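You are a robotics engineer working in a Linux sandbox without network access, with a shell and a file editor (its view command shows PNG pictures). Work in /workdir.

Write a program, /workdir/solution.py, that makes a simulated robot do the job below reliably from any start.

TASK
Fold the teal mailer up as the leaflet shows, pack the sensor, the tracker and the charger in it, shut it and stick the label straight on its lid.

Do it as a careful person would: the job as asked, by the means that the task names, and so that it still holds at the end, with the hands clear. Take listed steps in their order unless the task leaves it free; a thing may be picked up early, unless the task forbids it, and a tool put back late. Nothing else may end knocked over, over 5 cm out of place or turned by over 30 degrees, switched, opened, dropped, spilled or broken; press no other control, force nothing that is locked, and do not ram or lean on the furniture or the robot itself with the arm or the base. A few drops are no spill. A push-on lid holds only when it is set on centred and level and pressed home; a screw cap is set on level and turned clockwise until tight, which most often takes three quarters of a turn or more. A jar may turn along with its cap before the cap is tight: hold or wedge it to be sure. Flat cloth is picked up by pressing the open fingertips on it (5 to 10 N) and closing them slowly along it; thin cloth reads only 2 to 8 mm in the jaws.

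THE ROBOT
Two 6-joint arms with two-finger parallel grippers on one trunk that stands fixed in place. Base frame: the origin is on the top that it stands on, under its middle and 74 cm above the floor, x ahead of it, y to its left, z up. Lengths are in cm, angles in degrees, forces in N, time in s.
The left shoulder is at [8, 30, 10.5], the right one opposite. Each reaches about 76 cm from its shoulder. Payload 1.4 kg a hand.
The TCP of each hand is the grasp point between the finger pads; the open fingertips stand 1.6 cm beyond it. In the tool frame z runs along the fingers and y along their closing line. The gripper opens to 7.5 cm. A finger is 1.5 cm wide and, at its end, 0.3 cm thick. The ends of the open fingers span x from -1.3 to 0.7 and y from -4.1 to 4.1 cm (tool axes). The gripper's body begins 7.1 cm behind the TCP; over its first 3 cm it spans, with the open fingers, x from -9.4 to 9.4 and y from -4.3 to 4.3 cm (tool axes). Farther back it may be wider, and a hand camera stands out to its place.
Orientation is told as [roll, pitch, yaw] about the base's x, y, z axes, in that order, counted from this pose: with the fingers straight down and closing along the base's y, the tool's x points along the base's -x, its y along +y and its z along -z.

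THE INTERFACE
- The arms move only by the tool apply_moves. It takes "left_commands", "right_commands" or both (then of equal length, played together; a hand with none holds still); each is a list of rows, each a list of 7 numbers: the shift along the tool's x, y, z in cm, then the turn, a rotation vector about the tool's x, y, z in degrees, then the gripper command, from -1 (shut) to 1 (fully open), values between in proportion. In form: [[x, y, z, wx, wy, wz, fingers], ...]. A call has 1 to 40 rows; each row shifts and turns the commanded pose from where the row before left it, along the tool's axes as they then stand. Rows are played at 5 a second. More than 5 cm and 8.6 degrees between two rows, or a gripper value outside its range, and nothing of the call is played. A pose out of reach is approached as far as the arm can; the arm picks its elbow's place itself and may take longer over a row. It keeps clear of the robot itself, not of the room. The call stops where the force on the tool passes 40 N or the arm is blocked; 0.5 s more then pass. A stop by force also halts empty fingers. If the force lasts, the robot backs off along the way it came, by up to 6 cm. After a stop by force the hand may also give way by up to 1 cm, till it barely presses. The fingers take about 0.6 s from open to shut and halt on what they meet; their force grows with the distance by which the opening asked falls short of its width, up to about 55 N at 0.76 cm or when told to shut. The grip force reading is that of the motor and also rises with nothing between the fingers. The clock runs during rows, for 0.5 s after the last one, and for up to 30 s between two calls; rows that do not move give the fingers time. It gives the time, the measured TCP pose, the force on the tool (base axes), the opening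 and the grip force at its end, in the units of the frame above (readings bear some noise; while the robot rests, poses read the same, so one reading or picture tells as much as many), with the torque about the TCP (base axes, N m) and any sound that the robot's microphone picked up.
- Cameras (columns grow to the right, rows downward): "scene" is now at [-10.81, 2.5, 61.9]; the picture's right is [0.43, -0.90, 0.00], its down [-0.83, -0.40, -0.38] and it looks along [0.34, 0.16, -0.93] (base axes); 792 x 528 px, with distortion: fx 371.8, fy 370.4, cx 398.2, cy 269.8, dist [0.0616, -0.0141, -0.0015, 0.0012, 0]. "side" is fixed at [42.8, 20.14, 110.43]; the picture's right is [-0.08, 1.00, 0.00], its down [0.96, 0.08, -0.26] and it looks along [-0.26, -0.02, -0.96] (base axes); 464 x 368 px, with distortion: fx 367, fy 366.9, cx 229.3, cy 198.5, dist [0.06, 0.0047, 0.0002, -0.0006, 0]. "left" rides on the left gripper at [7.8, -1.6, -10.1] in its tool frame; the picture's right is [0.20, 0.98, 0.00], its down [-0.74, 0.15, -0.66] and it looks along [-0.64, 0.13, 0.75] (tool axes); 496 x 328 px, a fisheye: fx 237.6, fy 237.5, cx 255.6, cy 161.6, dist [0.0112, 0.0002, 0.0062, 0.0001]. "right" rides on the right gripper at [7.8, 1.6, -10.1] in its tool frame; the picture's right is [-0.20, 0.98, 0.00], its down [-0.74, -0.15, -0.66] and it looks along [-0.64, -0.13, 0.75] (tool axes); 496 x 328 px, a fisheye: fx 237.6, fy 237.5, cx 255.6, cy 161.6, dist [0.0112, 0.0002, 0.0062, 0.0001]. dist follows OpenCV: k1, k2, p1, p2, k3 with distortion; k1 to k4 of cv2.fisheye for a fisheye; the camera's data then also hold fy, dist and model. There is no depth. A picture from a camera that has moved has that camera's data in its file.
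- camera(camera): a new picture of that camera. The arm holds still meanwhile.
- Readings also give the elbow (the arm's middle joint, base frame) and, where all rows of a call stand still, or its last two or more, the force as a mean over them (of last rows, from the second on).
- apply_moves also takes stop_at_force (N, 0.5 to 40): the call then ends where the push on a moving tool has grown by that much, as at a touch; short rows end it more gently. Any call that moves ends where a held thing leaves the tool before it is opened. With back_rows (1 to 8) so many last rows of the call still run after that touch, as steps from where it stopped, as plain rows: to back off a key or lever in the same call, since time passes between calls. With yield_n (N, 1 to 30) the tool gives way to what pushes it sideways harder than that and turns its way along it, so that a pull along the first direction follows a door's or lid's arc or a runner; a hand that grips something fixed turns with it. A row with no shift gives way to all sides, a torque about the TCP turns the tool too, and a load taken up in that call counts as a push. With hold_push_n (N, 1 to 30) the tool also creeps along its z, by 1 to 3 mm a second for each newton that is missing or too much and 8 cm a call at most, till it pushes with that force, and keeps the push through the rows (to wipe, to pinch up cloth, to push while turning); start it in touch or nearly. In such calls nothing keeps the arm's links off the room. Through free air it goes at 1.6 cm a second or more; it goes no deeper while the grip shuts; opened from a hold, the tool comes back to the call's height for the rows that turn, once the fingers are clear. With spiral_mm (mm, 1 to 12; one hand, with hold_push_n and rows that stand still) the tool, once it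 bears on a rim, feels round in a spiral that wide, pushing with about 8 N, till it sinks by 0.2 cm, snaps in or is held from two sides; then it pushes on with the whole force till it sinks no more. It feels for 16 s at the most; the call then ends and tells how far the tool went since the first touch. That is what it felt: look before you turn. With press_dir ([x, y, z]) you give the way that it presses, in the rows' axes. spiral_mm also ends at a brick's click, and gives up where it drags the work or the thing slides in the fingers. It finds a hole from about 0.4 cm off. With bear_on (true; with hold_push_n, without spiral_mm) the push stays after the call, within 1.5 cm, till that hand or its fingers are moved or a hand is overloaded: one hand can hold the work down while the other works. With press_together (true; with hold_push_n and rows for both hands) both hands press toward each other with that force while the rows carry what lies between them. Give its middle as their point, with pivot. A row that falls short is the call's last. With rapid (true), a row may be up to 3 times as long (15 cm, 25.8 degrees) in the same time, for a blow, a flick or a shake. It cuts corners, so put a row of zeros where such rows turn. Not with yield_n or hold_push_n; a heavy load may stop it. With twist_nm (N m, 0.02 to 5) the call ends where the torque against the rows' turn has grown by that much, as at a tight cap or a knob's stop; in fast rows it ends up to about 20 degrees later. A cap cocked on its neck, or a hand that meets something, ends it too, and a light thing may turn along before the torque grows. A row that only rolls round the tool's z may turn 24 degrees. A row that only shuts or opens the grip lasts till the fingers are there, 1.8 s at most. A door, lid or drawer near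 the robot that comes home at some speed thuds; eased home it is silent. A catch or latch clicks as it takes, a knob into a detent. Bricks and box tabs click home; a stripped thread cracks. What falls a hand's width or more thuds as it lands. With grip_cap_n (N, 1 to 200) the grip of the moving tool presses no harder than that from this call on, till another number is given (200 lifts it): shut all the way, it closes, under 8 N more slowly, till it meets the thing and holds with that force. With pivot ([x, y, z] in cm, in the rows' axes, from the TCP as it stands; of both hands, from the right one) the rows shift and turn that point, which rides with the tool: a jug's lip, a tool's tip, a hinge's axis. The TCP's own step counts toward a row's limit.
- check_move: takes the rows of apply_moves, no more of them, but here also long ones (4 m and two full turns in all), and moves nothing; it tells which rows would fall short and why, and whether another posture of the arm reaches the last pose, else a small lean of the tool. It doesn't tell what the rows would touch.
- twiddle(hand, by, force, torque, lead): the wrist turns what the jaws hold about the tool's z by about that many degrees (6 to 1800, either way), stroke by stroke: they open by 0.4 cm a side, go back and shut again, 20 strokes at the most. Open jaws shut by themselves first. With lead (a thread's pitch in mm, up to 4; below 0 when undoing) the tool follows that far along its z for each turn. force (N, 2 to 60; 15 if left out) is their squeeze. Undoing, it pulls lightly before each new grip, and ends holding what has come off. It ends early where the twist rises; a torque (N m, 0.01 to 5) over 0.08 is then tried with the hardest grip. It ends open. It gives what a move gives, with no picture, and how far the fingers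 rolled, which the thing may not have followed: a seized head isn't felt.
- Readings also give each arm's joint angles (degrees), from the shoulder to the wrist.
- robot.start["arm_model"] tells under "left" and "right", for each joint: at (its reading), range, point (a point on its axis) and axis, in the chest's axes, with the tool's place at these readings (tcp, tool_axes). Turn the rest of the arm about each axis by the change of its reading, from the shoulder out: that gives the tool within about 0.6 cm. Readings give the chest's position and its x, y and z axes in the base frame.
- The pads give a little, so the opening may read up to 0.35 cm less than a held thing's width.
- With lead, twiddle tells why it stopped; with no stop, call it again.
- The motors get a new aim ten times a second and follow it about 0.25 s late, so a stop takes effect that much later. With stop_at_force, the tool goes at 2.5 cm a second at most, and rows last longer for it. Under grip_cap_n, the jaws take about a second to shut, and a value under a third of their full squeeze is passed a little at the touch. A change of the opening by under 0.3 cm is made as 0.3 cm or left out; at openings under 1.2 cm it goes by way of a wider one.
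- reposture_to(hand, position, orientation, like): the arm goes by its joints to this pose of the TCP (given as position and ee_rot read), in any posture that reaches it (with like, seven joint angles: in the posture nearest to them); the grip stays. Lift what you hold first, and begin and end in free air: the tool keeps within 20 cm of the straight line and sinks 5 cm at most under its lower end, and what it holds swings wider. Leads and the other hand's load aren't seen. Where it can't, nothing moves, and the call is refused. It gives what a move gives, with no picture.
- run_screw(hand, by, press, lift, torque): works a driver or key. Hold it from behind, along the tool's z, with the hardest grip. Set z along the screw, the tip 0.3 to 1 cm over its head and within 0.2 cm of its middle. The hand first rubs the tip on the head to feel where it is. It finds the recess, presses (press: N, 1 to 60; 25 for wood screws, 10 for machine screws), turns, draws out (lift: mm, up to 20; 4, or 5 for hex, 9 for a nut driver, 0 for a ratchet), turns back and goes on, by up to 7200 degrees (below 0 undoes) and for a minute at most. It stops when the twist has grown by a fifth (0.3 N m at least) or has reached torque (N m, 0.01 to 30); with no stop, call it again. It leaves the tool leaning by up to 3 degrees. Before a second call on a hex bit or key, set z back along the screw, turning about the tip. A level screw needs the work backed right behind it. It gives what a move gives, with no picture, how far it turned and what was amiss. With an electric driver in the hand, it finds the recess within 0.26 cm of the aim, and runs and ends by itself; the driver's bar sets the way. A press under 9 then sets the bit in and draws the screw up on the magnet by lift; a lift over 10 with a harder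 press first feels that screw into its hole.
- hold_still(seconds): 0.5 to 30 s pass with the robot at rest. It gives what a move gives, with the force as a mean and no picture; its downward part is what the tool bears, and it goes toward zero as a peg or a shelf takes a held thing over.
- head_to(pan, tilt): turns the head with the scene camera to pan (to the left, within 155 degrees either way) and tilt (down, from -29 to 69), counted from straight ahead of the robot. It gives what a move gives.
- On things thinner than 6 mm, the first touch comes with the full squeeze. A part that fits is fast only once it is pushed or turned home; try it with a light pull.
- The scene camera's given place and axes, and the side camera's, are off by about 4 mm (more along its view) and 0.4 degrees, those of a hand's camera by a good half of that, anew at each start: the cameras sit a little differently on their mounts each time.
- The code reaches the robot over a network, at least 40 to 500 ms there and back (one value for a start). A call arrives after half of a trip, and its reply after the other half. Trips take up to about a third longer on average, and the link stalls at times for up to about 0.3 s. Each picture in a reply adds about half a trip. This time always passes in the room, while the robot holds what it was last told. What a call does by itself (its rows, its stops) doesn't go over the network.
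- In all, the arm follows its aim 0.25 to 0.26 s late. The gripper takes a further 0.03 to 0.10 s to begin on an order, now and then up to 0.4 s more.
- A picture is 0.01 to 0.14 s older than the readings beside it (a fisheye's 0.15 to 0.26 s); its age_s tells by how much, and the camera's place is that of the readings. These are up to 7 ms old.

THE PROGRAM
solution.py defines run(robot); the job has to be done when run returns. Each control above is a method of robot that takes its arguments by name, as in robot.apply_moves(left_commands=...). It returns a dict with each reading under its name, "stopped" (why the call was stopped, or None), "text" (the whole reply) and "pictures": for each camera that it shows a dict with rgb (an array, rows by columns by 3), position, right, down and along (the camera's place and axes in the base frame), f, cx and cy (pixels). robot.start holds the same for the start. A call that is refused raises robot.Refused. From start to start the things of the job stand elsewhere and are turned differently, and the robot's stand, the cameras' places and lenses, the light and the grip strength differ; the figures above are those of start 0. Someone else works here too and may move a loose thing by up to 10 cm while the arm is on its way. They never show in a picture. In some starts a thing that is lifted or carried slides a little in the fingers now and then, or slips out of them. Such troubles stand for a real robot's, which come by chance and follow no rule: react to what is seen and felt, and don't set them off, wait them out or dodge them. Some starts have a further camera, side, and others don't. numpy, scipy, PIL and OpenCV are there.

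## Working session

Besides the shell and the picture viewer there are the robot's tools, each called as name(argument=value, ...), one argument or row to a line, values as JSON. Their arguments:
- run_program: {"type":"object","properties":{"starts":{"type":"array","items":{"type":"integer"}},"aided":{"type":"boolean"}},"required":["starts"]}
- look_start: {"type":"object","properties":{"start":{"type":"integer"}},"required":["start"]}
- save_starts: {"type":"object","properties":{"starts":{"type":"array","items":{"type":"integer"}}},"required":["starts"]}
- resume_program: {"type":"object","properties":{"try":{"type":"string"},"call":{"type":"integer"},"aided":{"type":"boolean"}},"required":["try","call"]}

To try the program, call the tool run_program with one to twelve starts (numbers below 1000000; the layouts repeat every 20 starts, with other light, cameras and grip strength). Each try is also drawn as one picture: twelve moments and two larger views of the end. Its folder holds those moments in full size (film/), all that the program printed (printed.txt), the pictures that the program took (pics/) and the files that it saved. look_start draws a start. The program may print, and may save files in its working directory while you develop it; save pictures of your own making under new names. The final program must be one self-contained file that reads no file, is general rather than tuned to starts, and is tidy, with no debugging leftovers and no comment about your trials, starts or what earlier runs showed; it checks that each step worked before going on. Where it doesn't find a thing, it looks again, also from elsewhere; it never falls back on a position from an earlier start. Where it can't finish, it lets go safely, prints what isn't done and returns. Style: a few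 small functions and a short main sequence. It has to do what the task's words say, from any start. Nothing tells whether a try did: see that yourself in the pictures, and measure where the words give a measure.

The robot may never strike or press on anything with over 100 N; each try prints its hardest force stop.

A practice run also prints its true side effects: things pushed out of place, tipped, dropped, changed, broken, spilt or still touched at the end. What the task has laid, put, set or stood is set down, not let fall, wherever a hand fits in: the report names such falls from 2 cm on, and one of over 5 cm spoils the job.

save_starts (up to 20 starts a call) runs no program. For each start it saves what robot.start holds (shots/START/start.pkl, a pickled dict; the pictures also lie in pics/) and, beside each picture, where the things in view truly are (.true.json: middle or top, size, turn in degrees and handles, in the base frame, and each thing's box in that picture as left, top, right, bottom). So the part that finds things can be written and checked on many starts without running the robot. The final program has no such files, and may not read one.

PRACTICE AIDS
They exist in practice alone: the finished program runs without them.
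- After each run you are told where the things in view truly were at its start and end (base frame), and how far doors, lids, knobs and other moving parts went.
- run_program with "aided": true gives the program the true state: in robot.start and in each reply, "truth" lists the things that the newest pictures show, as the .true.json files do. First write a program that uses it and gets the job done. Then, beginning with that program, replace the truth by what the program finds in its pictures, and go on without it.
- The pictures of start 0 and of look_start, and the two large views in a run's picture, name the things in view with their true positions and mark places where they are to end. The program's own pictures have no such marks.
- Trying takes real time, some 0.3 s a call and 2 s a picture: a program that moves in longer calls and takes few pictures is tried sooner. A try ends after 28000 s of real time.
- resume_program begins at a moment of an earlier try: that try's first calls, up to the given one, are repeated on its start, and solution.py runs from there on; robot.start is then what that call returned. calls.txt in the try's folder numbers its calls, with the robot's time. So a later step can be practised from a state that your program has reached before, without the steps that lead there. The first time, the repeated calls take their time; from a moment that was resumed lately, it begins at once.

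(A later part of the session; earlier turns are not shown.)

```bash
cd /workdir; cat dev/core.py dev/fold.py dev/dbg.py
```

```text
import cv2
import numpy as np
from scipy.ndimage import map_coordinates
from scipy.optimize import least_squares
from scipy.spatial.transform import Rotation

X, Y, Z = np.eye(3)
DOWN = np.diag([-1.0, 1.0, -1.0])
TIP = np.array([-0.15, 0.0, 1.6])
JOINTS = [0, 1, 3, 4, 5, 6]
STIFFNESS = np.array([80.0, 80.0, 80.0, 10.0, 10.0, 10.0])
FRICTION = np.radians([0.45, 0.85, 0.95, 0.8, 0.85, 0.8])
OPEN = 7.5


class Stuck(Exception):
    """A step could not be done."""


def unit(v):
    v = np.asarray(v, float)
    return v / np.linalg.norm(v)


def spin(w):
    return cv2.Rodrigues(np.asarray(w, float))[0]


def turn(axis, degrees):
    return spin(unit(axis) * np.radians(degrees))


def turn_of(R):
    return cv2.Rodrigues(R)[0].ravel()


def hand(yaw, tilt=0.0, roll=0.0):
    """Tool axes: heading, fingers tilted toward the heading, then leaned to its left."""
    return turn(Z, yaw) @ turn(X, roll) @ turn(Y, -tilt) @ DOWN


class Aim:
    """Where the fingertips should be, with the opening and the force they should exert."""

    def __init__(self, p, R, gap=0.0, force=(0, 0, 0)):
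        self.p, self.R, self.gap, self.force = np.asarray(p, float), R, gap, np.asarray(force, float)

    def but(self, by=(0, 0, 0), **changes):
        fields = {"p": self.p + by, "R": self.R, "gap": self.gap, "force": self.force}
        return Aim(**{**fields, **changes})

    def toward(self, other, t):
        R = spin(turn_of(other.R @ self.R.T) * t) @ self.R
        return Aim(self.p + (other.p - self.p) * t, R, self.gap + (other.gap - self.gap) * t,
                   self.force + (other.force - self.force) * t)


class Arm:
    """Kinematics of one arm, with the joint zero errors and the friction of its soft joints."""

    def __init__(self, start, name):
        model, chest = start["arm_model"][name], np.array([0.0, 0.0, 10.5])
        self.name = name
        self.home = np.radians(model["at"])[JOINTS]
        self.limits = np.radians(model["range"])[JOINTS]
        self.points = np.array(model["point"])[JOINTS] + chest
        self.axes = np.array([unit(model["axis"][j]) for j in JOINTS])
        self.tool = Rotation.from_matrix(np.array(model["tool_axes"]).T).as_matrix()
        self.tip = np.array(model["tcp"]) + chest + self.tool @ TIP
        self.zero = np.zeros(6)
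        self.mount = np.zeros(6)
        self.trim = np.zeros(6)
        self.way = np.zeros(6)
        self.read(start)
        self.resync()

    def forward(self, q):
        R, t, points, axes = np.eye(3), np.zeros(3), [], []
        for point, axis, angle in zip(self.points, self.axes, q - self.home):
            points.append(R @ point + t)
            axes.append(R @ axis)
            step = spin(axis * angle)
            t, R = t + R @ (point - step @ point), R @ step
        p, axes = R @ self.tip + t, np.array(axes)
        return p, R @ self.tool, np.vstack([np.cross(axes, p - np.array(points)).T, 15 * axes.T])

    def inverse(self, p, R, q, margin=0.0):
        low, high = (self.limits + self.zero[:, None] + np.radians([margin, -margin])).T
        for _ in range(60):
            at, axes, jacobian = self.forward(q)
            error = np.r_[p - at, 15 * turn_of(R @ axes.T)]
            if np.linalg.norm(error) < 0.005:
                break
            weight = np.array([1, 1, 1, 0.3, 0.3, 0.3])
            free = np.ones(6)
            for _ in range(2):
                J = jacobian * weight[:, None] * free
                step = J.T @ np.linalg.solve(J @ J.T + 0.05 * np.eye(6), error * weight)
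                free = free * ~(((q <= low) & (step < 0)) | ((q >= high) & (step > 0)))
            if np.abs(step).max() < 1e-4:
                break
            q = np.clip(q + step * min(1, 0.3 / np.abs(step).max()), low, high)
        return q, np.linalg.norm(error)

    def read(self, reply):
        self.q = np.radians(reply[self.name + "_joint angles"])[JOINTS]
        R = Rotation.from_euler("xyz", reply[self.name + "_ee_rot"], degrees=True).as_matrix() @ DOWN
        self.told = (np.array(reply[self.name + "_position"]) + R @ TIP, R)
        self.gap = reply[self.name + "_gripper_width"]
        self.force = np.array(reply[self.name + "_ft_force"])

    def pose(self):
        return self.forward(self.q + self.zero)[:2]

    def resync(self):
        self.sent, self.goal = self.told, self.q + self.zero
        self.aim = Aim(*self.pose(), gap=self.aim.gap if hasattr(self, "aim") else OPEN)

    def command(self, aim):
        """The pose to send so that the hand comes to lie at the aim and exerts its force."""
        goal, _ = self.inverse(aim.p, aim.R, self.goal, margin=1.5)
        self.way = np.clip(self.way + (goal - self.goal) / np.radians(0.15), -1, 1)
        self.goal, self.aim = goal, aim
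        load = self.forward(goal)[2][:3].T @ aim.force / 100 / STIFFNESS
        q = goal - self.zero + self.way * FRICTION + self.trim + load
        return self.forward(np.clip(q, *(self.limits + np.radians([0.3, -0.3])).T))[:2]

    def rows(self, pose, count):
        (p0, R0), (p1, R1) = self.sent, pose
        shift, w = (p1 - R1 @ TIP - p0 + R0 @ TIP) / count, turn_of(R0.T @ R1) / count
        self.sent = pose
        grip = float(np.clip(2 * self.aim.gap / OPEN - 1, -1, 1))
        return [[*map(float, (R0 @ spin(w * k)).T @ shift), *map(float, np.degrees(w)), grip] for k in range(count)]


def steps(a, b, stride, swing):
    return int(np.ceil(max(1e-6, np.linalg.norm(a[0] - b[0]) / stride, np.degrees(np.linalg.norm(turn_of(a[1].T @ b[1]))) / swing)))


class Rig:
    """Both arms and the cameras."""

    def __init__(self, robot):
        self.robot = robot
        self.left, self.right = Arm(robot.start, "left"), Arm(robot.start, "right")
        self.reply = robot.start

    def take(self, reply):
        self.reply = reply
        for arm in (self.left, self.right):
            arm.read(reply)
            if reply["stopped"]:
                arm.resync()
        return reply

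    def move(self, paths, speed=15.0, rest=0, **options):
        """Lead each arm through its list of aims, in step with the other, at speed cm/s."""
        paths = {arm: path if isinstance(path, list) else [path] for arm, path in paths.items()}
        rows = {arm: [] for arm in paths}
        for k in range(max(map(len, paths.values()))):
            legs = {arm: (arm.aim, path[min(k, len(path) - 1)]) for arm, path in paths.items()}
            count = max(steps((a.p, a.R), (b.p, b.R), speed / 5, 7.0) for a, b in legs.values())
            for i in range(1, count + 1):
                poses = {arm: arm.command(a.toward(b, i / count)) for arm, (a, b) in legs.items()}
                split = max(steps(arm.sent, pose, 4.6, 8.5) for arm, pose in poses.items())
                for arm, pose in poses.items():
                    rows[arm] += arm.rows(pose, split)
        for arm in paths:
            rows[arm] += [[0.0] * 6 + [rows[arm][-1][6]]] * rest
        for first in range(0, max(map(len, rows.values())), 40):
            chunk = {arm.name + "_commands": part[first:first + 40] for arm, part in rows.items()}
            if self.take(self.robot.apply_moves(**chunk, **options))["stopped"]:
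                return False
        return True

    def settle(self, arms, tolerance=0.2, tries=3):
        """In free air, trim the commands until the joints stand at their goals."""
        for _ in range(tries):
            off = [arm for arm in arms if np.linalg.norm(arm.pose()[0] - arm.forward(arm.goal)[0]) > tolerance]
            if not off:
                return
            for arm in off:
                error = arm.goal - arm.zero - arm.q
                short = (error * arm.way > 0) | (np.abs(error) < np.radians(0.15))
                arm.trim = np.clip(arm.trim + np.where(short, error, 0.5 * error), -0.02, 0.02)
                arm.way = np.where(short, arm.way, np.sign(error))
            self.move({arm: arm.aim for arm in off}, rest=1)

    def picture(self, name):
        self.shot = self.robot.camera(camera=name)
        return self.shot["pictures"][name]
from core import *


class Frame:
    """The mailer's floor: u to its front, v to the side that is worked on (the left if side is 1), z up."""

    def __init__(self, x, y, yaw, side=1):
        self.x, self.y, self.yaw, self.side = x, y, yaw, side
        self.axes = turn(Z, yaw) * [1, side, 1]

    def on(self, side):
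        return Frame(self.x, self.y, self.yaw, side)

    def at(self, p):
        return self.axes @ p + [self.x, self.y, 0]

    def aim(self, p, along, camera, gap=0.0, force=(0, 0, 0), finger=None):
        """An aim in this frame; with finger, p is the tip of the finger that lies that way."""
        z = unit(self.axes @ along)
        y = unit(np.cross(z, self.axes @ camera))
        p = self.at(p)
        if finger is not None:
            p = p - np.sign(y @ self.axes @ finger) * y * gap / 2
        return Aim(p, np.c_[np.cross(y, z), y, z], gap, self.axes @ force)


def way(heading, dip):
    """A direction by its heading and its angle below the level."""
    heading, dip = np.radians([heading, dip])
    return np.array([np.cos(heading) * np.cos(dip), np.sin(heading) * np.cos(dip), -np.sin(dip)])

import pickle
np.set_printoptions(precision=2,suppress=True,linewidth=200)
def show(rig,*arms,tag=''):
    for a in arms:
        p,R=a.pose()
        print(rig.reply['clock'],tag,a.name[0],'aim',a.aim.p,'err',p-a.aim.p,np.degrees(turn_of(R@a.aim.R.T)).round(1),'F',a.force,'w',a.gap,rig.reply['stopped'] or '',*[f'{k[:22]}: {str(v)[:90]}' for k,v in rig.reply.items() if 'reach' in k or 'sound' in k or 'hear' in k])
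TRUE={}
def angles(rig,c='scene'):
    rig.picture(c); T={t['name']:t for t in rig.shot['truth']}; TRUE.update(T)
    print('   T',{n[12:] or 'box':t.get('now',(t.get('centre'),t.get('yaw'),t.get('tilt'))) for n,t in T.items() if n.startswith('teal') and 'inside' not in n and abs(t.get('now',9))>0.9})
def blank():
    t=TRUE['teal mailer']; B=turn(Z,t['yaw']-90); c=np.array([*t['centre'][:2],0])
    return (lambda u,v,z:c+B@[u,v,z]),B,t['yaw']-90
ZERO={11:([1.38,-2.86,2.03,-3.6,-0.01,-0.48],[.57,.04,.45,-.02,2.27,4.27]),14:([.36,.63,.24,-.56,1.14,-1.51],[-1.07,.2,.53,1.23,-1.24,.59])}
def setup(robot,n):
    rig=Rig(robot)
    for a,z in zip((rig.left,rig.right),ZERO[n]):
        a.zero=np.radians(z); a.resync(); a.aim.gap=a.gap
    if abs(robot.start['head pan, tilt'][0])>2: robot.head_to(pan=0,tilt=69)
    angles(rig)
    return rig,rig.left,rig.right
```

```bash
cd /workdir; cat dev/mock.py dev/mt.py dev/t2.py dev/t4.py dev/exp.py
```

```text
"""My own rough offline stand-in for the robot and the blank (design aid only)."""
import pickle, sys, copy, numpy as np, mujoco, cv2
from scipy.spatial import ConvexHull
from scipy.spatial.transform import Rotation as Rot
sys.path.insert(0,'/workdir/dev')
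import core
from core import Arm, spin, turn, turn_of, DOWN, TIP, X, Y, Z
ST=pickle.load(open('/workdir/shots/11/start.pkl','rb')); ST.pop('pictures')
f=lambda v:' '.join(f'{x:.6g}' for x in np.ravel(v))
def rect(u0,u1,v0,v1): return [(u0,v0),(u1,v0),(u1,v1),(u0,v1)]
# name: parent, pivot(u,v), axis, polygon, crease length
PAN={'floor':(None,None,None,rect(-5.65,5.65,-9.82,9.82),0),
 'front':('floor',(5.65,0),(0,-1,0),rect(5.65,11.93,-9.48,9.48),19),
 'back':('floor',(-5.65,0),(0,1,0),rect(-11.95,-5.65,-9.48,9.48),19),
 'lid':('back',(-11.95,0),(0,1,0),rect(-23,-11.95,-8.65,8.65),17.3),
 'tuck':('lid',(-23,0),(0,1,0),[(-23,-8.3),(-23,8.3),(-26.6,8.3),(-28.1,7.6),(-28.65,6.3),(-28.65,-6.3),(-28.1,-7.6),(-26.6,-8.3)],16.6)}
for s,n in((1,'+'),(-1,'-')):
    ax=(s,0,0); m=lambda P,su=1:[(su*u,s*v) for u,v in P]
    ear=[(6.0,9.66),(11.75,9.66),(11.7,12.2),(10.25,14.6),(6.0,14.6)]
    PAN['fear'+n]=('front',(0,9.48*s),ax,m(ear),5.75); PAN['bear'+n]=('back',(0,9.48*s),ax,m(ear,-1),5.75)
    PAN['outer'+n]=('floor',(0,9.82*s),ax,m(rect(-5.65,5.65,9.82,16.12)),11.3)
    PAN['top'+n]=('outer'+n,(0,16.12*s),ax,m(rect(-5.33,5.33,16.12,16.8)),10.6)
    PAN['inner'+n]=('top'+n,(0,16.8*s),ax,m([(-5.3,16.8),(5.3,16.8),(5.05,22.92),(-5.05,22.92)]),10.6)
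    PAN['wing'+n]=('lid',(0,8.65*s),ax,m([(-12.1,8.65),(-12.4,9.6),(-13.1,11.0),(-14.6,12.6),(-16.9,14.1),(-20.4,14.1),(-22.2,8.65)]),10.1)
LONG={'front':'front wall','back':'back wall','lid':'lid','tuck':'tuck'}
class Mock:
    class Refused(Exception): pass
    def __init__(s,x=25.8,y=9.1,yaw=2,angles=None,zero=None,mu=0.5,mut=0.5,k=0.2,items=(),edge=34,seed=0):
        s.k=k; s.rng=np.random.default_rng(seed); s.arms={n:Arm(ST,n) for n in('left','right')}; s.faces={}; assets=[]; s.zero=zero or {n:np.zeros(6) for n in s.arms}
        def mesh(name,P,rgb,extra=''):
            P=np.asarray(P,float)/100; assets.append(f'<mesh name="{name}" vertex="{f(P)}"/>'); s.faces[name]=(P,rgb)
            return f'<geom name="{name}" type="mesh" mesh="{name}" {extra}/>'
        box=lambda lo,hi:np.array([[a,b,c] for a in(lo[0],hi[0]) for b in(lo[1],hi[1]) for c in(lo[2],hi[2])],float)
        def tube(a,b,r,n=8):
            a,b=np.array(a,float),np.array(b,float); d=core.unit(b-a); e=core.unit(np.cross(d,[.3,.5,.8])); g=np.cross(d,e)
            return np.array([p+r*(np.cos(t)*e+np.sin(t)*g) for p in(a,b) for t in np.arange(n)*2*np.pi/n])
        xml='';act='';eq=''
        for i,(n,a) in enumerate(s.arms.items()):
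            P=a.points; T=a.tool; tcp=a.tip-T@TIP; W=lambda Q:np.asarray(Q,float)@T.T+tcp
            c=f'contype="{2<<i}" conaffinity="{1|(4>>i)}" friction="0.6" mass="0.25"'; D=(70,70,75)
            ax=a.axes[1]
            G=[mesh(n+'_sh',tube(P[0]*[1,1,0]+[1,0,5],P[0]*[1,1,0]+[1,0,14],4.5),D,c),
               mesh(n+'_up',tube(P[1],P[2],3.6),(225,225,225),c),
               mesh(n+'_fore',tube(P[2]+[2,0,3],P[3]+[-2,0,1],3.6),(225,225,225),c)+mesh(n+'_elb',tube(P[2]-4.5*ax,P[2]+4.5*ax,4.5),D,c),
               mesh(n+'_w1',np.r_[tube(P[3]-3.3*ax,P[3]+3.3*ax,3.1)],D,c)+mesh(n+'_w2',tube(P[4]+T@[0,0,-.0]+T@[0,0,0],P[4]+T@[-4.5,0,0],3.1),D,c),
               mesh(n+'_w3',W(tube([-4.4,0,-19],[-4.4,0,-13],3.0)),D,c),
               mesh(n+'_rail',W(box((-9.4,-4.3,-7.6),(0.8,4.3,-5.6))),D,c)+mesh(n+'_mot',W(tube([-4.4,0,-13],[-4.4,0,-7.6],3.3)),D,c)
               +mesh(n+'_cam',W(box((6.5,-1.3,-12.5),(9.4,1.3,-9.7))+[0,-1.6 if i==0 else 1.6,0]),(40,40,40),c.replace('0.25','0.02'))+mesh(n+'_stalk',W(tube([-1,0,-10],[7,-1.6 if i==0 else 1.6,-11],.6)),(40,40,40),c.replace('0.25','0.01'))]
            for sg in(1,-1):
                F=[(x,sg*y,z) for xs,t,z in(((.5,-.8),.3,1.6),((.7,-1.5),.55,.5),((.9,-9),2.3,-5.5)) for x in xs for y in(0,t)]
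                G[5]+=f'<body gravcomp="1"><joint name="{n}f{sg}" type="slide" axis="{f(T[:,1]*sg)}" range="0 .0375" damping="30" armature=".3"/>'+mesh(f'{n}_finger{sg}',W(F),(55,55,55),c.replace('0.6','0.9').replace('0.25','0.03')+' condim="4"')+'</body>'
            eq+=f'<joint joint1="{n}f1" joint2="{n}f-1" solref="0.004 1"/>'
            for j in range(6):
                xml+=f'<body name="{n}{j}" gravcomp="1"><joint name="{n}j{j}" pos="{f(P[j]/100)}" axis="{f(a.axes[j])}" damping="{core.STIFFNESS[j]*.09}" armature=".02" frictionloss="{core.STIFFNESS[j]*core.FRICTION[j]}" solimpfriction="0.999 0.9999 .001" solreffriction="0.004 1"/>'+G[j]
                act+=f'<position name="{n}j{j}" joint="{n}j{j}" kp="{core.STIFFNESS[j]}"/>'
            xml+='</body>'*6
            act+=f'<position name="{n}f" joint="{n}f1" kp="28000" forcerange="-110 110"/>'
        def panel(n):
            par,piv,ax,poly,ln=PAN[n]
            j='<freejoint name="box"/>' if par is None else f'<joint name="{n}" pos="{f(np.array([*piv,0])/100)}" axis="{f(ax)}" stiffness="{k*ln/19}" damping="{.004*ln/19}" armature="2e-5" frictionloss="{.003*ln/19}"/>'
            g=mesh(n,[(u,v,z) for u,v in poly for z in(-.15,.15)],(60,160,150) if n[:4] not in('fear','bear') else (70,170,110),f'density="150" contype="1" conaffinity="1" friction="{mu}"')
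            return f'<body name="{n}">{j}{g}'+''.join(panel(c) for c in PAN if PAN[c][0]==n)+'</body>'
        xml+=panel('floor')
        for i,(px,py,pa) in enumerate(items):
            xml+=f'<body name="item{i}" pos="{px/100} {py/100} .009" euler="0 0 {np.radians(pa)}"><freejoint/>'+mesh(f'item{i}',box((-3.4,-2.2,-.9),(3.4,2.2,.9)),(230,130,40),'mass=".04" friction=".5"')+'</body>'
        s.faces['table']=(box((-20,-45,-3),(edge,70,0))/100,(190,190,185))
        xml+=f'<geom name="table" type="box" size="{(edge+20)/200} .575 .015" pos="{(edge-20)/200} .125 -.015" friction="{mut}"/>'+mesh('pole',box((-3,-3,1.5),(3,3,40)),(60,60,90),'contype="1" conaffinity="1"')
        s.m=mujoco.MjModel.from_xml_string(f'<mujoco><compiler angle="radian"/><option timestep="0.002" integrator="implicitfast" cone="elliptic" impratio="10"><flag multiccd="enable"/></option><default><geom solref="0.004 1" solimp="0.99 0.999 0.0005"/></default><asset>{"".join(assets)}</asset><worldbody>{xml}</worldbody><actuator>{act}</actuator><equality>{eq}</equality></mujoco>')
        s.d=d=mujoco.MjData(s.m); m=s.m
        s.H=[n for n in PAN if n!='floor']; s.hq=np.array([m.joint(n).qposadr[0] for n in s.H]); s.dwell=np.zeros(len(s.H))
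        d.joint('box').qpos=[x/100,y/100,.0015,np.cos(np.radians(yaw/2)),0,0,np.sin(np.radians(yaw/2))]
        for n,a in (angles or {}).items():
            for h in s.H:
                if h==n or h[:-1]==n: d.joint(h).qpos=m.qpos_spring[m.joint(h).qposadr[0]]=np.radians(a)
        s.jq={n:np.array([m.joint(f'{n}j{j}').qposadr[0] for j in range(6)]) for n in s.arms}
        s.ja={n:np.array([m.actuator(f'{n}j{j}').id for j in range(6)]) for n in s.arms}
        s.cmd={}; s.qc={}; s.grip={}
        for n,a in s.arms.items():
            d.qpos[s.jq[n]]=d.ctrl[s.ja[n]]=s.zero[n]; s.qc[n]=a.home.copy(); s.cmd[n]=a.forward(a.home)[:2]; s.grip[n]=1
            d.joint(n+'f1').qpos=d.joint(n+'f-1').qpos=d.actuator(n+'f').ctrl=.0375
        s.load={n:np.zeros(6) for n in s.arms}; s.latched={}; s.log={}; s.frames=[]; s.every=None; s.short=0; s.calls=0; s.lo=np.zeros(len(s.H)); s.hi=s.lo.copy(); s.stops=0
        s.step(.2,{}); s.start={**s.reply(None),'arm_model':ST['arm_model'],'head pan, tilt':[0,69]}
    def angles(s): return dict(zip(s.H,np.degrees(s.d.qpos[s.hq])))
    def pose(s):
        q=s.d.joint('box').qpos; R=Rot.from_quat(q[[4,5,6,3]]); return q[:3]*100,R.as_matrix()
    def step(s,T,goals):
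        d,m=s.d,s.m; n=int(round(T/.02)); st={a:d.ctrl[s.ja[a]].copy() for a in goals}
        for i in range(n):
            for a,q in goals.items(): d.ctrl[s.ja[a]]=st[a]+(q-s.arms[a].home+s.zero[a]-st[a])*(i+1)/n
            for a in s.arms:
                c=d.actuator(a+'f'); want=(s.grip[a]+1)/2*.0375-(.004 if s.grip[a]<-.99 else 0); now=d.joint(a+'f1').qpos[0]
                c.ctrl=np.clip(np.clip(want,c.ctrl[0]-.00125,c.ctrl[0]+.00125),now-.004,now+.004)
            mujoco.mj_step(m,d,10)
            for a in s.arms: s.load[a]+=.25*(d.qfrc_constraint[s.jq[a]]-s.load[a])
            th=d.qpos[s.hq]; r=m.qpos_spring[s.hq]; s.lo=np.minimum(s.lo,th); s.hi=np.maximum(s.hi,th)
            for frac,tau in((.51,.1),(.4,5.)):
                back=np.maximum(np.radians(24),frac*np.abs(th)); r=r+np.sign(th-r)*np.maximum(np.abs(th-r)-back,0)*.02/tau
            m.qpos_spring[s.hq]=r
            F=np.zeros(6)
            for ci in range(d.ncon):
                c=d.contact[ci]; a,b=sorted((m.geom(c.geom1).name,m.geom(c.geom2).name),key=lambda n:'_' not in n)
                if '_' in a or 'pole' in (a,b):
                    mujoco.mj_contactForce(m,d,ci,F); k=(a.replace('finger-1','finger').replace('finger1','finger').replace('left_','L.').replace('right_','R.'),b.replace('left_','L.').replace('right_','R.'))
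                    if F[0]>.05: s.log[k]=max(s.log.get(k,0),F[0])
            if s.every and d.time>=s.every*len(s.frames): s.frames.append(s.snap())
    def force(s,n):
        a=s.arms[n]; q=s.d.qpos[s.jq[n]]; J=a.forward(q+a.home)[2]*np.array([[.01]]*3+[[1/15]]*3)
        return np.linalg.lstsq(J.T,s.load[n],rcond=1e-3)[0][:3]
    def reply(s,stop):
        r={'stopped':stop,'clock':round(s.d.time,1),'text':''}
        for n,a in s.arms.items():
            q=s.d.qpos[s.jq[n]]+a.home-s.zero[n]; p,R,_=a.forward(q)
            r[n+'_position']=p-R@TIP; r[n+'_ee_rot']=Rot.from_matrix(R@DOWN).as_euler('xyz',degrees=True); r[n+'_joint angles']=np.degrees(np.insert(q,2,0))
            r[n+'_gripper_width']=round(float(s.d.joint(n+'f1').qpos[0]*200),2); r[n+'_ft_force']=s.force(n).round(1)
        return r
    def apply_moves(s,left_commands=None,right_commands=None,stop_at_force=None,**kw):
        rows={n:r for n,r in(('left',left_commands),('right',right_commands)) if r}; stop=None; s.calls+=1; f0={n:s.force(n) for n in rows}
        for r in rows.values():
            r=np.array(r); assert len(r)<=40 and np.linalg.norm(r[:,:3],axis=1).max()<=5 and np.linalg.norm(r[:,3:6],axis=1).max()<=8.6
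        for i in range(len(next(iter(rows.values())))):
            goals={}
            for n,r in rows.items():
                a=s.arms[n]; p,R=s.cmd[n]; R2=R@spin(np.radians(r[i][3:6])); s.cmd[n]=(p-R@TIP+R@r[i][:3]+R2@TIP,R2); s.grip[n]=r[i][6]
                s.qc[n],e=a.inverse(*s.cmd[n],s.qc[n]); goals[n]=s.qc[n]
            s.step(.2,goals)
            if any(np.linalg.norm(s.force(n))>40 or (stop_at_force and np.linalg.norm(s.force(n)-f0[n])>stop_at_force) for n in rows):
                stop='force'; s.stops+=1; print('      STOP',i,[s.force(n).round() for n in rows])
                for n,a in s.arms.items():
                    s.qc[n]=s.d.qpos[s.jq[n]]+a.home-s.zero[n]; s.cmd[n]=a.forward(s.qc[n])[:2]
                s.step(.04,s.qc); break
        s.step(.6,{}); return s.reply(stop)
    def hold_still(s,seconds): s.step(seconds,{}); return s.reply(None)
    def head_to(s,**k): return s.reply(None)
    def camera(s,camera): s.step(.3,{}); return {'pictures':{camera:None}}
    def snap(s): return s.d.time,s.d.xpos.copy(),s.d.xmat.copy()
    def report(s,tag=''):
        p,R=s.pose(); e=Rot.from_matrix(R).as_euler('xyz',degrees=True)
        print(f'{s.d.time:5.1f} {tag} box {p[0]:.1f} {p[1]:.1f} {p[2]:.1f} rpy {e[0]:.0f} {e[1]:.0f} {e[2]:.0f} |',*[f'{n} {a:.0f}' for n,a in s.angles().items() if abs(a)>2],'|',*[f'{a}/{b}:{v:.0f}' for (a,b),v in s.log.items()]); s.log={}
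    def draw(s,snap,az,el,centre=(27,10,6),scale=8,size=(420,340)):
        t,xpos,xmat=snap; m=s.m; img=np.full((size[1],size[0],3),255,np.uint8); zb=np.full(size[::-1],-1e9,np.float32)
        e=np.array([np.cos(np.radians(el))*np.cos(np.radians(az)),np.cos(np.radians(el))*np.sin(np.radians(az)),np.sin(np.radians(el))]); r=core.unit(np.cross(Z,e)); dn=np.cross(r,e)
        if not hasattr(s,'tri'):
            s.tri={}
            for n,(P,rgb) in s.faces.items():
                h=ConvexHull(P); eqs=np.unique(h.equations.round(5),axis=0); s.tri[n]=[(np.nonzero(np.abs(P@q[:3]+q[3])<2e-5)[0],q[:3]) for q in eqs]
        for n,(P,rgb) in s.faces.items():
            if n.endswith(('_up','_fore','_elb')) and el>60: continue
            b=m.geom(n).bodyid[0]; Rm=xmat[b].reshape(3,3); Q=(P@Rm.T+xpos[b])*100-centre
            uv=np.c_[Q@r,Q@dn]*scale+np.array(size)/2; dep=Q@e
            for idx,nr in s.tri[n]:
                nr=Rm@nr
                if nr@e<=1e-3 or len(idx)<3: continue
                poly=cv2.convexHull(uv[idx].round().astype(np.int32)); x,y,w,h=cv2.boundingRect(poly); x0,y0,x1,y1=max(x,0),max(y,0),min(x+w,size[0]),min(y+h,size[1])
                if x1<=x0 or y1<=y0: continue
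                mk=np.zeros((y1-y0,x1-x0),np.uint8); cv2.fillConvexPoly(mk,poly-[x0,y0],1)
                if n in PAN: cv2.polylines(mk,[poly-[x0,y0]],True,2)
                yy,xx=np.mgrid[y0:y1,x0:x1]; z=np.clip(dep[idx[0]]-((xx-uv[idx[0],0])*(nr@r)+(yy-uv[idx[0],1])*(nr@dn))/scale/(nr@e),dep[idx].min(),dep[idx].max())
                ok=(mk>0)&(z>zb[y0:y1,x0:x1]); zb[y0:y1,x0:x1][ok]=z[ok]; col=np.clip(np.array(rgb[::-1])*(.75+.45*nr@core.unit([.3,.5,.8])),0,255)
                img[y0:y1,x0:x1][ok]=col; img[y0:y1,x0:x1][ok&(mk==2)]=col*.5
        cv2.putText(img,f'{t:.1f}s az{az}',(4,14),0,.45,(0,0,200),1); return img
    def film(s,path,snaps,views=((0,25),(90,10)),cols=4,**k):
        ims=[s.draw(x,*v,**k) for x in snaps for v in views]
        while len(ims)%cols: ims.append(ims[0]*0)
        cv2.imwrite(path,np.vstack([np.hstack(ims[i:i+cols]) for i in range(0,len(ims),cols)]))
from mock import *
from fold import *
np.set_printoptions(precision=2,suppress=True,linewidth=200)
class T:
    def __init__(s,*a,**k):
        s.M=Mock(*a,**k); s.rig=Rig(s.M); s.S=[]
    def box(s,side=1):
        p,B=s.M.pose(); return Frame(p[0],p[1],np.degrees(np.arctan2(B[1,0],B[0,0])),side)
    def go(s,paths,tag='',snap=True,**k):
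        s.rig.move(paths,**k); s.M.report(tag)
        for a in paths:
            p,R,_=a.forward(a.goal); e=np.linalg.norm(p-a.aim.p); r=np.degrees(np.linalg.norm(turn_of(R@a.aim.R.T)))
            if e>.1 or r>1: print('      IK',a.name,round(e,1),round(r),np.degrees(a.goal).round())
        if snap: s.S.append(s.M.snap())
    def film(s,pick=None,**k): s.M.film('/workdir/view/m.png',[s.S[i] for i in pick] if pick else s.S,**k)
from mt import *
s=int(sys.argv[1]); wall=float(sys.argv[2]); ear=float(sys.argv[3])
t=T(25,10 if s<0 else 6,-30*s,angles={'front':wall,'back':wall,'fear':ear,'bear':ear,'lid':-35}); rig=t.rig
Wk,H=(rig.left,rig.right) if s>0 else (rig.right,rig.left); b=t.box(s)
h=b.aim((0,-5,.3),way(90,62),-Y,gap=4.5)
def w(v,z,dip,gap=0,f=(0,0,0),u=1.0,lean=0):
    return b.aim((u,v,z),way(-90,dip)+[-lean,0,0],-X,gap,f,finger=-Y)
t.go({H:[h.but(by=(5,0,11)),h.but(by=9*Z),h.but(by=2*Z)],Wk:[w(27,6,50,u=3),w(25,-2.5,38,u=3)]},'near')
t.go({H:[h,h.but(force=-15*Z)],Wk:[w(21,-2.5,38,u=3)]},'hold',speed=6)
t.go({Wk:[w(20.5,1,38,u=3),w(19,4,42,u=2),w(16.5,7,52),w(13,9,65)]},'up',speed=8)
t.go({Wk:[w(10,9,80,u=-.3),w(7.5,8.5,90,2,u=-.7,lean=0)]},'push',speed=6)
t.go({Wk:[w(5.8,7.8,90,5,u=-.7,lean=0),w(5,6.5,90,7.5,u=-.7,lean=0)]},'over',speed=5)
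t.go({Wk:[w(5,4.8,90,7.5,u=-.7,lean=0),w(5.6,3.3,90,6,u=-.7,lean=0)]},'down',speed=4)
t.go({Wk:[w(7,2.2,90,3.6,u=-.7,lean=0),w(8.2,2,90,2,u=-.7,lean=0)]},'sq',speed=3,rest=2)
t.go({Wk:[w(9.2,2,90,.6,u=-.7,lean=0)]},'sq2',speed=3,rest=2)
if len(sys.argv)>4: t.film(views=((-30*s,15),),centre=(28,10+3*s,7),scale=10)
from mt import *
t=T(26,8,180,angles={'front':90,'fear':-20}); rig=t.rig; L,R=rig.left,rig.right
b=t.box(1)
def wing(th,ph,gap=0,f=0,v=9.4,bend=30,rho=6.3):
    a,p,bd=np.radians([th,th+ph,bend]); r1=np.array([-np.cos(a),0,np.sin(a)]); r2=np.array([-np.cos(p),0,np.sin(p)]); n=np.array([np.sin(p),0,np.cos(p)])
    out=np.cos(bd)*Y+np.sin(bd)*n; tan=np.array([np.sin(a),0,np.cos(a)])
    return b.aim(np.array([-5.65,8.65,.15])+6.3*r1+rho*r2+(v-8.65)*out,-out,-r2,gap,f*tan)
h=b.aim((2.6,0,.3),way(180,68),X,gap=7.5)
g=wing(0,-4,gap=7)
t.go({L:[h.but(by=(0,0,10)),h.but(by=2*Z)],R:[wing(0,-4,7,v=20).but(by=3*Z),wing(0,-4,7,v=18).but(by=-3.5*Z)]},'near')
t.go({L:[h,h.but(force=-20*Z)],R:[g.but(by=-.5*Z)]},'in',speed=8)
t.go({R:[g.but(gap=0)]},'pinch',rest=3)
t.go({R:[wing(th,ph,f=f) for th,ph,f in((15,-10,1),(30,-16,1.5),(45,-24,2),(60,-32,3))]},'60',speed=8)
t.go({R:[wing(th,ph,f=f) for th,ph,f in((75,-38,3.5),(90,-45,4),(105,-52,5),(120,-58,5.5),(133,-64,6))]},'133',speed=8)
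t.go({R:[wing(th,ph,f=f) for th,ph,f in((142,-67,10),(150,-70,13))]},'150',speed=4)
t.M.hold_still(8)
t.go({R:[wing(th,ph,f=f) for th,ph,f in((130,-60,3),(110,-50,1.5),(90,-40,0))]},'back',speed=8)
t.go({R:[wing(90,-40,3),wing(90,-40,3,v=17)]},'rel',speed=8)
t.film(views=((-40,25),),centre=(32,4,7),scale=7)
def run(robot):
    n=11 if [t for t in robot.start['truth'] if t['name']=='teal mailer'][0]['centre'][0]>25 else 14
    rig,L,R=setup(robot,n); W,B,yaw=blank()
    def press(arm,p,Rm,gap=7.5,f=15):
        a=Aim(p,Rm,gap)
        rig.move({arm:[arm.aim.but(force=0*Z),arm.aim.but(by=3*Z,force=0*Z),a.but(by=3*Z)]}); rig.move({arm:[a,a.but(force=-f*Z)]},speed=6)
    press(R,W(-4,-2,0.3),hand(yaw+90,15),f=4)
    rig.move({R:R.aim.but(by=(3 if n==11 else 5,0,0),force=(2,0,-4))},speed=3); show(rig,R); angles(rig)
    W,B,yaw=blank()
    press(R,W(-6,-1,0.3),hand(yaw+90,35),f=20)
    Hl=hand(yaw-90,45,-25); H2=hand(yaw-90,32,-32)
    def arc(a,r,f=0,fr=0,H=Hl,off=0.55):
        a=np.radians(a); rad=B@[np.cos(a),0,np.sin(a)]; tan=B@[-np.sin(a),0,np.cos(a)]
        return Aim(W(5.65,3,0.3)+r*rad-off*tan,H,force=f*tan-fr*rad)
    rig.move({L:[arc(0,8.5,off=-4),arc(-10,8)]})
    rig.move({L:[arc(-10,6.4),arc(0,6.4,1,3),arc(10,6.4,3,3),arc(20,6.2,4,2),arc(30,5.8,4,1),arc(45,5.3,4),arc(60,5.2,4),arc(75,5.2,5),arc(90,5.2,5),arc(105,5.2,6,off=.4),arc(120,5.2,6,off=.4)]},speed=6,rest=1); show(rig,L); angles(rig)
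    back=lambda:rig.move({L:[arc(a,5.2,f) for a,f in((105,3),(90,2),(70,0),(50,0))]},speed=10)
    go=lambda:rig.move({L:[arc(70,5.2,2),arc(90,5.2,4),arc(105,5.2,5,off=.4),arc(120,5.2,6,off=.4)]},speed=8,rest=1)
    if n==11:
        back(); angles(rig)
        go(); angles(rig); robot.hold_still(seconds=12); angles(rig); back(); angles(rig)
        for _ in range(3): go(); back()
        angles(rig)
        rig.move({L:[L.aim.but(by=(2,0,8))],R:[R.aim.but(force=0*Z),R.aim.but(by=(0,-5,10),force=0*Z)]})
        angles(rig); W,B,yaw=blank()
        press(L,W(0,0,0.3),hand(yaw-90,20),f=15)
        H=hand(yaw,10,22)
        def side(a,r,f=0,fr=0):
            a=np.radians(a); rad=B@[0,-np.cos(a),np.sin(a)]; tan=B@[0,np.sin(a),np.cos(a)]
            return Aim(W(0,-9.82,0)+r*rad+3.75*H[:,1]+0.12*Z,H,7.5,force=f*tan-fr*rad)
        rig.move({R:[side(0,14.5).but(by=10*Z),side(0,14.5).but(by=2*Z)]})
        rig.move({R:[side(0,14.5),side(0,14.5,-4)]},speed=5); show(rig,R)
        rig.move({R:[side(0,13.2,-4,1),side(0,13.2,-4,5)]},speed=2,rest=1); show(rig,R); angles(rig); rig.picture('right')
        for a in (4,12,25,40):
            rig.move({R:[side(a,13.2,a/20,4)]},speed=4,rest=1); show(rig,R); angles(rig)
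        rig.picture('right'); rig.picture('side')
        rig.move({R:[side(40,16)]},speed=6,rest=1); angles(rig)
    else:
        for a,f in ((130,8),(138,13),(146,17),(155,20),(165,22),(172,24)):
            rig.move({L:[arc(a,5.3,f,-f/6,H=H2,off=.3)]},speed=4,rest=1); show(rig,L); angles(rig)
        rig.picture('side'); rig.picture('right')
        rig.move({L:[arc(a,5.3,f) for a,f in((160,8),(140,4),(120,2),(105,1),(90,0),(70,0))]},speed=8); angles(rig)
        rig.move({L:[L.aim.but(by=(2,0,8))],R:[R.aim.but(force=0*Z),R.aim.but(by=(0,-15,10),force=0*Z)]})
        angles(rig); W,B,yaw=blank()
        g=Aim(W(5.9,0,3.2),hand(yaw-90,0),4)
        rig.move({L:[g.but(by=6*Z),g,g.but(gap=0)]},rest=4); show(rig,L); angles(rig)
        g=L.aim
        rig.move({L:[g.but(by=3*Z)]},speed=5,rest=1); show(rig,L); angles(rig); rig.picture('side')
        rig.move({L:[g.but(by=(2,-2,0.2),R=turn(Z,-yaw)@g.R)]},speed=5,rest=1); show(rig,L); angles(rig)
```

```bash
cd /workdir; cat dev/flat.py dev/geo.py dev/off.py; ls shots/11 shots/11/pics start0/pics runs/014_start11 runs/014_start11/*/; cat shots/11/pics/000_scene.true.json
```

```text
from geo import *
from scipy.optimize import least_squares
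from scipy.ndimage import map_coordinates
HALF=[(11.93,1.05),(11.93,9.48),(11.75,9.6),(11.7,12.2),(10.25,14.6),(6.0,14.6),(5.65,14.6),(5.65,16.12),(5.35,16.3),(5.05,23.0),(-5.05,23.0),(-5.35,16.3),(-5.65,16.12),(-5.65,14.6),(-6.0,14.6),(-10.25,14.6),(-11.7,12.2),(-11.75,9.6),(-11.95,8.9),(-12.3,9.6),(-13.0,11.0),(-14.6,12.6),(-16.9,14.1),(-20.4,14.1),(-22.2,8.8),(-23.0,8.65),(-23.0,8.3),(-26.6,8.3),(-27.6,8.0),(-28.35,7.3),(-28.65,6.3)]
OUT=np.array(HALF+[(u,-v) for u,v in HALF[::-1]])
def samples(step=0.5):
    P=[];N=[]
    for a,b in zip(OUT,np.roll(OUT,-1,0)):
        L=np.linalg.norm(b-a)
        if L<1.5 or (a[0]>11.9 and abs(a[1])<1.1 and abs(b[1])<1.1): continue
        d=(b-a)/L
        for s in np.arange(0.4,L-0.3,step): P.append(a+d*s); N.append([d[1],-d[0]])
    return np.array(P),np.array(N)
SP,SN=samples()
def teal(rgb):
    f=cv2.GaussianBlur(rgb.astype(np.float32),(0,0),0.7)
    return np.minimum(f[...,1],f[...,2]+15)-f[...,0],f.max(2)
def edges(pic,P,Q,w,t,val):
    a,b=project(pic,P),project(pic,Q); n=b-a; n/=np.linalg.norm(n,axis=1,keepdims=True)
    s=np.arange(-w-3,w+3.01,0.5); X=a[:,None]+s[None,:,None]*n[:,None]
    pr=map_coordinates(t,[X[...,1],X[...,0]],order=1,cval=np.nan); pv=map_coordinates(val,[X[...,1],X[...,0]],order=1,cval=0)
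    g=pr[:,:-4]-pr[:,4:]; g=np.nan_to_num(g,nan=-9)[:,4:-4]
    k=g.argmax(1); i=np.arange(len(P)); kk=k+6
    ok=(g[i,k]>12)&(pr[i,kk-5]>25)&(pr[i,kk+5]<0.4*pr[i,kk-5])&(pv[i,kk+6]>55)&(k>0)&(k<g.shape[1]-1)
    k1=np.clip(k,1,g.shape[1]-2); den=g[i,k1-1]-2*g[i,k1]+g[i,k1+1]
    d=s[kk]+0.25*(g[i,k1-1]-g[i,k1+1])/np.where(den<0,den,-1e9)
    return a+d[:,None]*n,n,ok
def moved(pic,x):
    R=Rot.from_rotvec(x[3:]).as_matrix(); q=dict(pic); q['position']=pic['position']+x[:3]
    for k in ('right','down','along'): q[k]=R@pic[k]
    return q
def fitcam(pic,c,yaw):
    B=Rot.from_rotvec([0,0,np.radians(yaw)]).as_matrix()
    P=np.c_[SP,np.full(len(SP),0.3)]@B.T+[c[0],c[1],0]; Q=P+0.1*np.c_[SN,0*SN[:,0]]@B.T
    t,val=teal(pic['rgb']); x=np.zeros(6)
    for w in (30,20,12,6,3,3):
        q=moved(pic,x); e,n,ok=edges(q,P,Q,w,t,val); ok&=(P-q['position'])@q['along']>1
        f=lambda x:np.r_[((project(moved(pic,x),P[ok])-e[ok])*n[ok]).sum(1),x[:3]*0.3,x[3:]*5]
        r=least_squares(f,x,loss='cauchy',f_scale=w/5); x=r.x
    return x,ok.sum(),np.median(np.abs(r.fun)),project(moved(pic,x),P),ok
import json, pickle, numpy as np, cv2
from scipy.spatial.transform import Rotation as Rot
def load(png):
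    d=json.load(open(png[:-4]+'.json'))
    for k in ('position','right','down','along','dist'): d[k]=np.array(d[k],float)
    d['rgb']=cv2.imread(png)[:,:,::-1].copy()
    return d
def project(pic,P):
    P=np.asarray(P,float)-pic['position']
    x,y,z=P@pic['right'],P@pic['down'],P@pic['along']
    k=pic['dist']
    if pic['model']=='fisheye':
        r=np.hypot(x,y)+1e-12; t=np.arctan2(r,z)
        s=t*(1+k[0]*t**2+k[1]*t**4+k[2]*t**6+k[3]*t**8)/r
        u,v=x*s,y*s
    else:
        z=np.maximum(z,1e-3); x,y=x/z,y/z; r2=np.minimum(x*x+y*y,2.5)
        s=1+k[0]*r2+k[1]*r2**2+k[4]*r2**3
        u=x*s+2*k[2]*x*y+k[3]*(r2+2*x*x); v=y*s+k[2]*(r2+2*y*y)+2*k[3]*x*y
    return np.stack([pic['f']*u+pic['cx'],pic['fy']*v+pic['cy']],-1)
def ray(pic,uv):
    uv=np.asarray(uv,float).reshape(-1,1,2)
    K=np.array([[pic['f'],0,pic['cx']],[0,pic['fy'],pic['cy']],[0,0,1]])
    if pic['model']=='fisheye': n=cv2.fisheye.undistortPoints(uv,K,pic['dist'][:4].reshape(4,1))
    else: n=cv2.undistortPoints(uv,K,pic['dist'])
    n=n.reshape(-1,2)
    d=n[:,:1]*pic['right']+n[:,1:]*pic['down']+pic['along']
    return d/np.linalg.norm(d,axis=1,keepdims=True)
def onplane(pic,uv,z=0):
    d=ray(pic,uv); return pic['position']+d*((z-pic['position'][2])/d[:,2:])
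def plane_view(pic,origin,eu,ev,nu,nv,interp=cv2.INTER_CUBIC):
    u,v=np.meshgrid(np.arange(nu),np.arange(nv))
    P=np.asarray(origin)+u[...,None]*np.asarray(eu)+v[...,None]*np.asarray(ev)
    m=project(pic,P).astype(np.float32)
    return cv2.remap(pic['rgb'],m[...,0],m[...,1],interp)
def truth(i):
    T={}
    for c in ['scene','side','left','right']:
        try:
            for t in json.load(open(f'/workdir/shots/{i}/pics/000_{c}.true.json'))['things']: T[t['name']]=t
        except FileNotFoundError: pass
    return T
import pickle,sys
sys.path.insert(0,'/workdir/dev')
from core import *
np.set_printoptions(precision=2,suppress=True,linewidth=200)
ST=pickle.load(open('/workdir/shots/11/start.pkl','rb'))
L,R=Arm(ST,'left'),Arm(ST,'right')
def ik(arm,p,Rm):
    p=np.asarray(p,float); best=None
    base=arm.points[0]; hd=np.arctan2(*(p-base)[1::-1])
    for j6 in (0,-1.2,1.2):
        q=arm.home.copy(); q[0]=np.clip(hd,*arm.limits[0]); q[5]=j6
        q,e=arm.inverse(p,Rm,q,margin=2)
        if best is None or e<best[1]-1e-3: best=(q,e)
    return np.degrees(best[0]).round(0),round(best[1],2)
runs/014_start11:
calls.txt
film
film.png
pics
printed.txt
solution.py

runs/014_start11/film/:
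00_0s.png
01_7s.png
02_16s.png
03_22s.png
04_37s.png
05_38s.png
06_44s.png
07_51s.png
08_62s.png
09_65s.png
10_69s.png
11_71s.png

runs/014_start11/pics/:
000_left.json
000_left.png
000_right.json
000_right.png
000_scene.json
000_scene.png
000_side.json
000_side.png
002_scene.json
002_scene.png
007_scene.json
007_scene.png
013_scene.json
013_scene.png
015_scene.json
015_scene.png
017_scene.json
017_scene.png
020_scene.json
020_scene.png
022_scene.json
022_scene.png
030_scene.json
030_scene.png
032_scene.json
032_scene.png
039_scene.json
039_scene.png
040_right.json
040_right.png
042_scene.json
042_scene.png
044_scene.json
044_scene.png
046_scene.json
046_scene.png
048_scene.json
048_scene.png
049_right.json
049_right.png
050_side.json
050_side.png
052_scene.json
052_scene.png

shots/11:
pics
start.pkl

shots/11/pics:
000_left.json
000_left.png
000_left.true.json
000_right.json
000_right.png
000_right.true.json
000_scene.json
000_scene.png
000_scene.true.json
000_side.json
000_side.png
000_side.true.json

start0/pics:
000_left.json
000_left.png
000_right.json
000_right.png
000_scene.json
000_scene.png
000_side.json
000_side.png
{"time_s": 0.0, "things": [{"name": "teal mailer", "centre": [25.8, 9.1, 0.2], "size": [19.6, 11.3, 0.3], "yaw": 92.0, "tilt": 0, "foot_top_z": [0.0, 0.3], "box": [371, 173, 481, 247]}, {"name": "sensor", "centre": [24.7, -21.1, 0.9], "size": [7.0, 4.5, 1.8], "yaw": 88.0, "tilt": 0, "foot_top_z": [0.0, 1.8], "box": [559, 239, 606, 274]}, {"name": "teal mailer inside", "top": [25.4, 9.1, 0.3], "size": [15.2, 8.6], "yaw": 92.0}, {"name": "tracker", "centre": [13.4, -19.8, 0.9], "size": [6.2, 4.0, 1.7], "yaw": 118.0, "tilt": 0, "foot_top_z": [0.0, 1.7], "box": [542, 296, 587, 325]}, {"name": "charger", "centre": [1.3, -14.4, 0.9], "size": [6.6, 4.4, 1.8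], "yaw": 87.0, "tilt": 0, "foot_top_z": [0.0, 1.8], "box": [496, 347, 544, 388]}, {"name": "label", "centre": [13.2, 53.2, 7.5], "size": [6.0, 8.5, 0.0], "yaw": 119.0, "tilt": 0, "foot_top_z": [7.4, 7.6], "box": [155, 153, 194, 198]}, {"name": "teal mailer right front ear", "centre": [34.1, 21.3, 0.2], "handles": [[33.7, 23.3, 0.2]], "moves": "turns", "axis": [1.0, 0.03, 0.0], "pivot": [34.4, 18.8, 0.2], "now": -0.0, "shut_open": [90.0, 0.0], "box": [367, 148, 398, 174]}, {"name": "teal mailer right inner wall", "centre": [25.3, 29.0, 0.2], "handles": [[25.2, 31.3, 0.2]], "moves": "turns", "axis": [1.0, 0.03, 0.0], "pivot": [25.3, 25.9, 0.2], "now": 0.0, "shut_open": [90.0, 0.0], "box": [310, 160, 357, 210]}, {"name": "teal mailer right wall top", "centre": [25.4, 25.6, 0.2], "moves": "turns", "axis": [1.0, 0.03, 0.0], "pivot": [25.4, 25.2, 0.2], "now": 0.0, "shut_open": [90.0, 0.0], "box": [338, 166, 360, 211]}, {"name": "teal mailer right outer wall", "centre": [25.5, 22.1, 0.2], "moves": "turns", "axis": [1.0, 0.03, 0.0], "pivot": [25.6, 18.9, 0.2], "now": -0.0, "shut_open": [90.0, 0.0], "box": [340, 165, 389, 220]}, {"name": "teal mailer front wall", "centre": [34.6, 9.3, 0.2], "moves": "turns", "axis": [0.03, -1.0, 0.0], "pivot": [31.5, 9.3, 0.2], "now": -0.0, "shut_open": [90.0, 0.0], "box": [390, 150, 487, 197]}, {"name": "teal mailer left inner wall", "centre": [26.4, -10.8, 0.2], "handles": [[26.5, -13.1, 0.2]], "moves": "turns", "axis": [-1.0, -0.03, 0.0], "pivot": [26.3, -7.7, 0.2], "now": 0.0, "shut_open": [90.0, 0.0], "box": [504, 207, 547, 263]}, {"name": "teal mailer right back ear", "centre": [16.8, 20.8, 0.2], "handles": [[17.2, 22.8, 0.2]], "moves": "turns", "axis": [1.0, 0.03, 0.0], "pivot": [16.7, 18.3, 0.2], "now": 0.0, "shut_open": [90.0, 0.0], "box":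 [340, 215, 372, 247]}, {"name": "teal mailer left wall top", "centre": [26.3, -7.4, 0.2], "moves": "turns", "axis": [-1.0, -0.03, 0.0], "pivot": [26.3, -7.0, 0.2], "now": 0.0, "shut_open": [90.0, 0.0], "box": [501, 206, 515, 255]}, {"name": "teal mailer left front ear", "centre": [34.8, -2.6, 0.2], "handles": [[34.5, -4.6, 0.2]], "moves": "turns", "axis": [-1.0, -0.03, 0.0], "pivot": [35.0, -0.1, 0.2], "now": -0.0, "shut_open": [90.0, 0.0], "box": [480, 173, 510, 202]}, {"name": "teal mailer left outer wall", "centre": [26.2, -3.9, 0.2], "moves": "turns", "axis": [-1.0, -0.03, 0.0], "pivot": [26.1, -0.7, 0.2], "now": -0.0, "shut_open": [90.0, 0.0], "box": [468, 197, 513, 256]}]}
```

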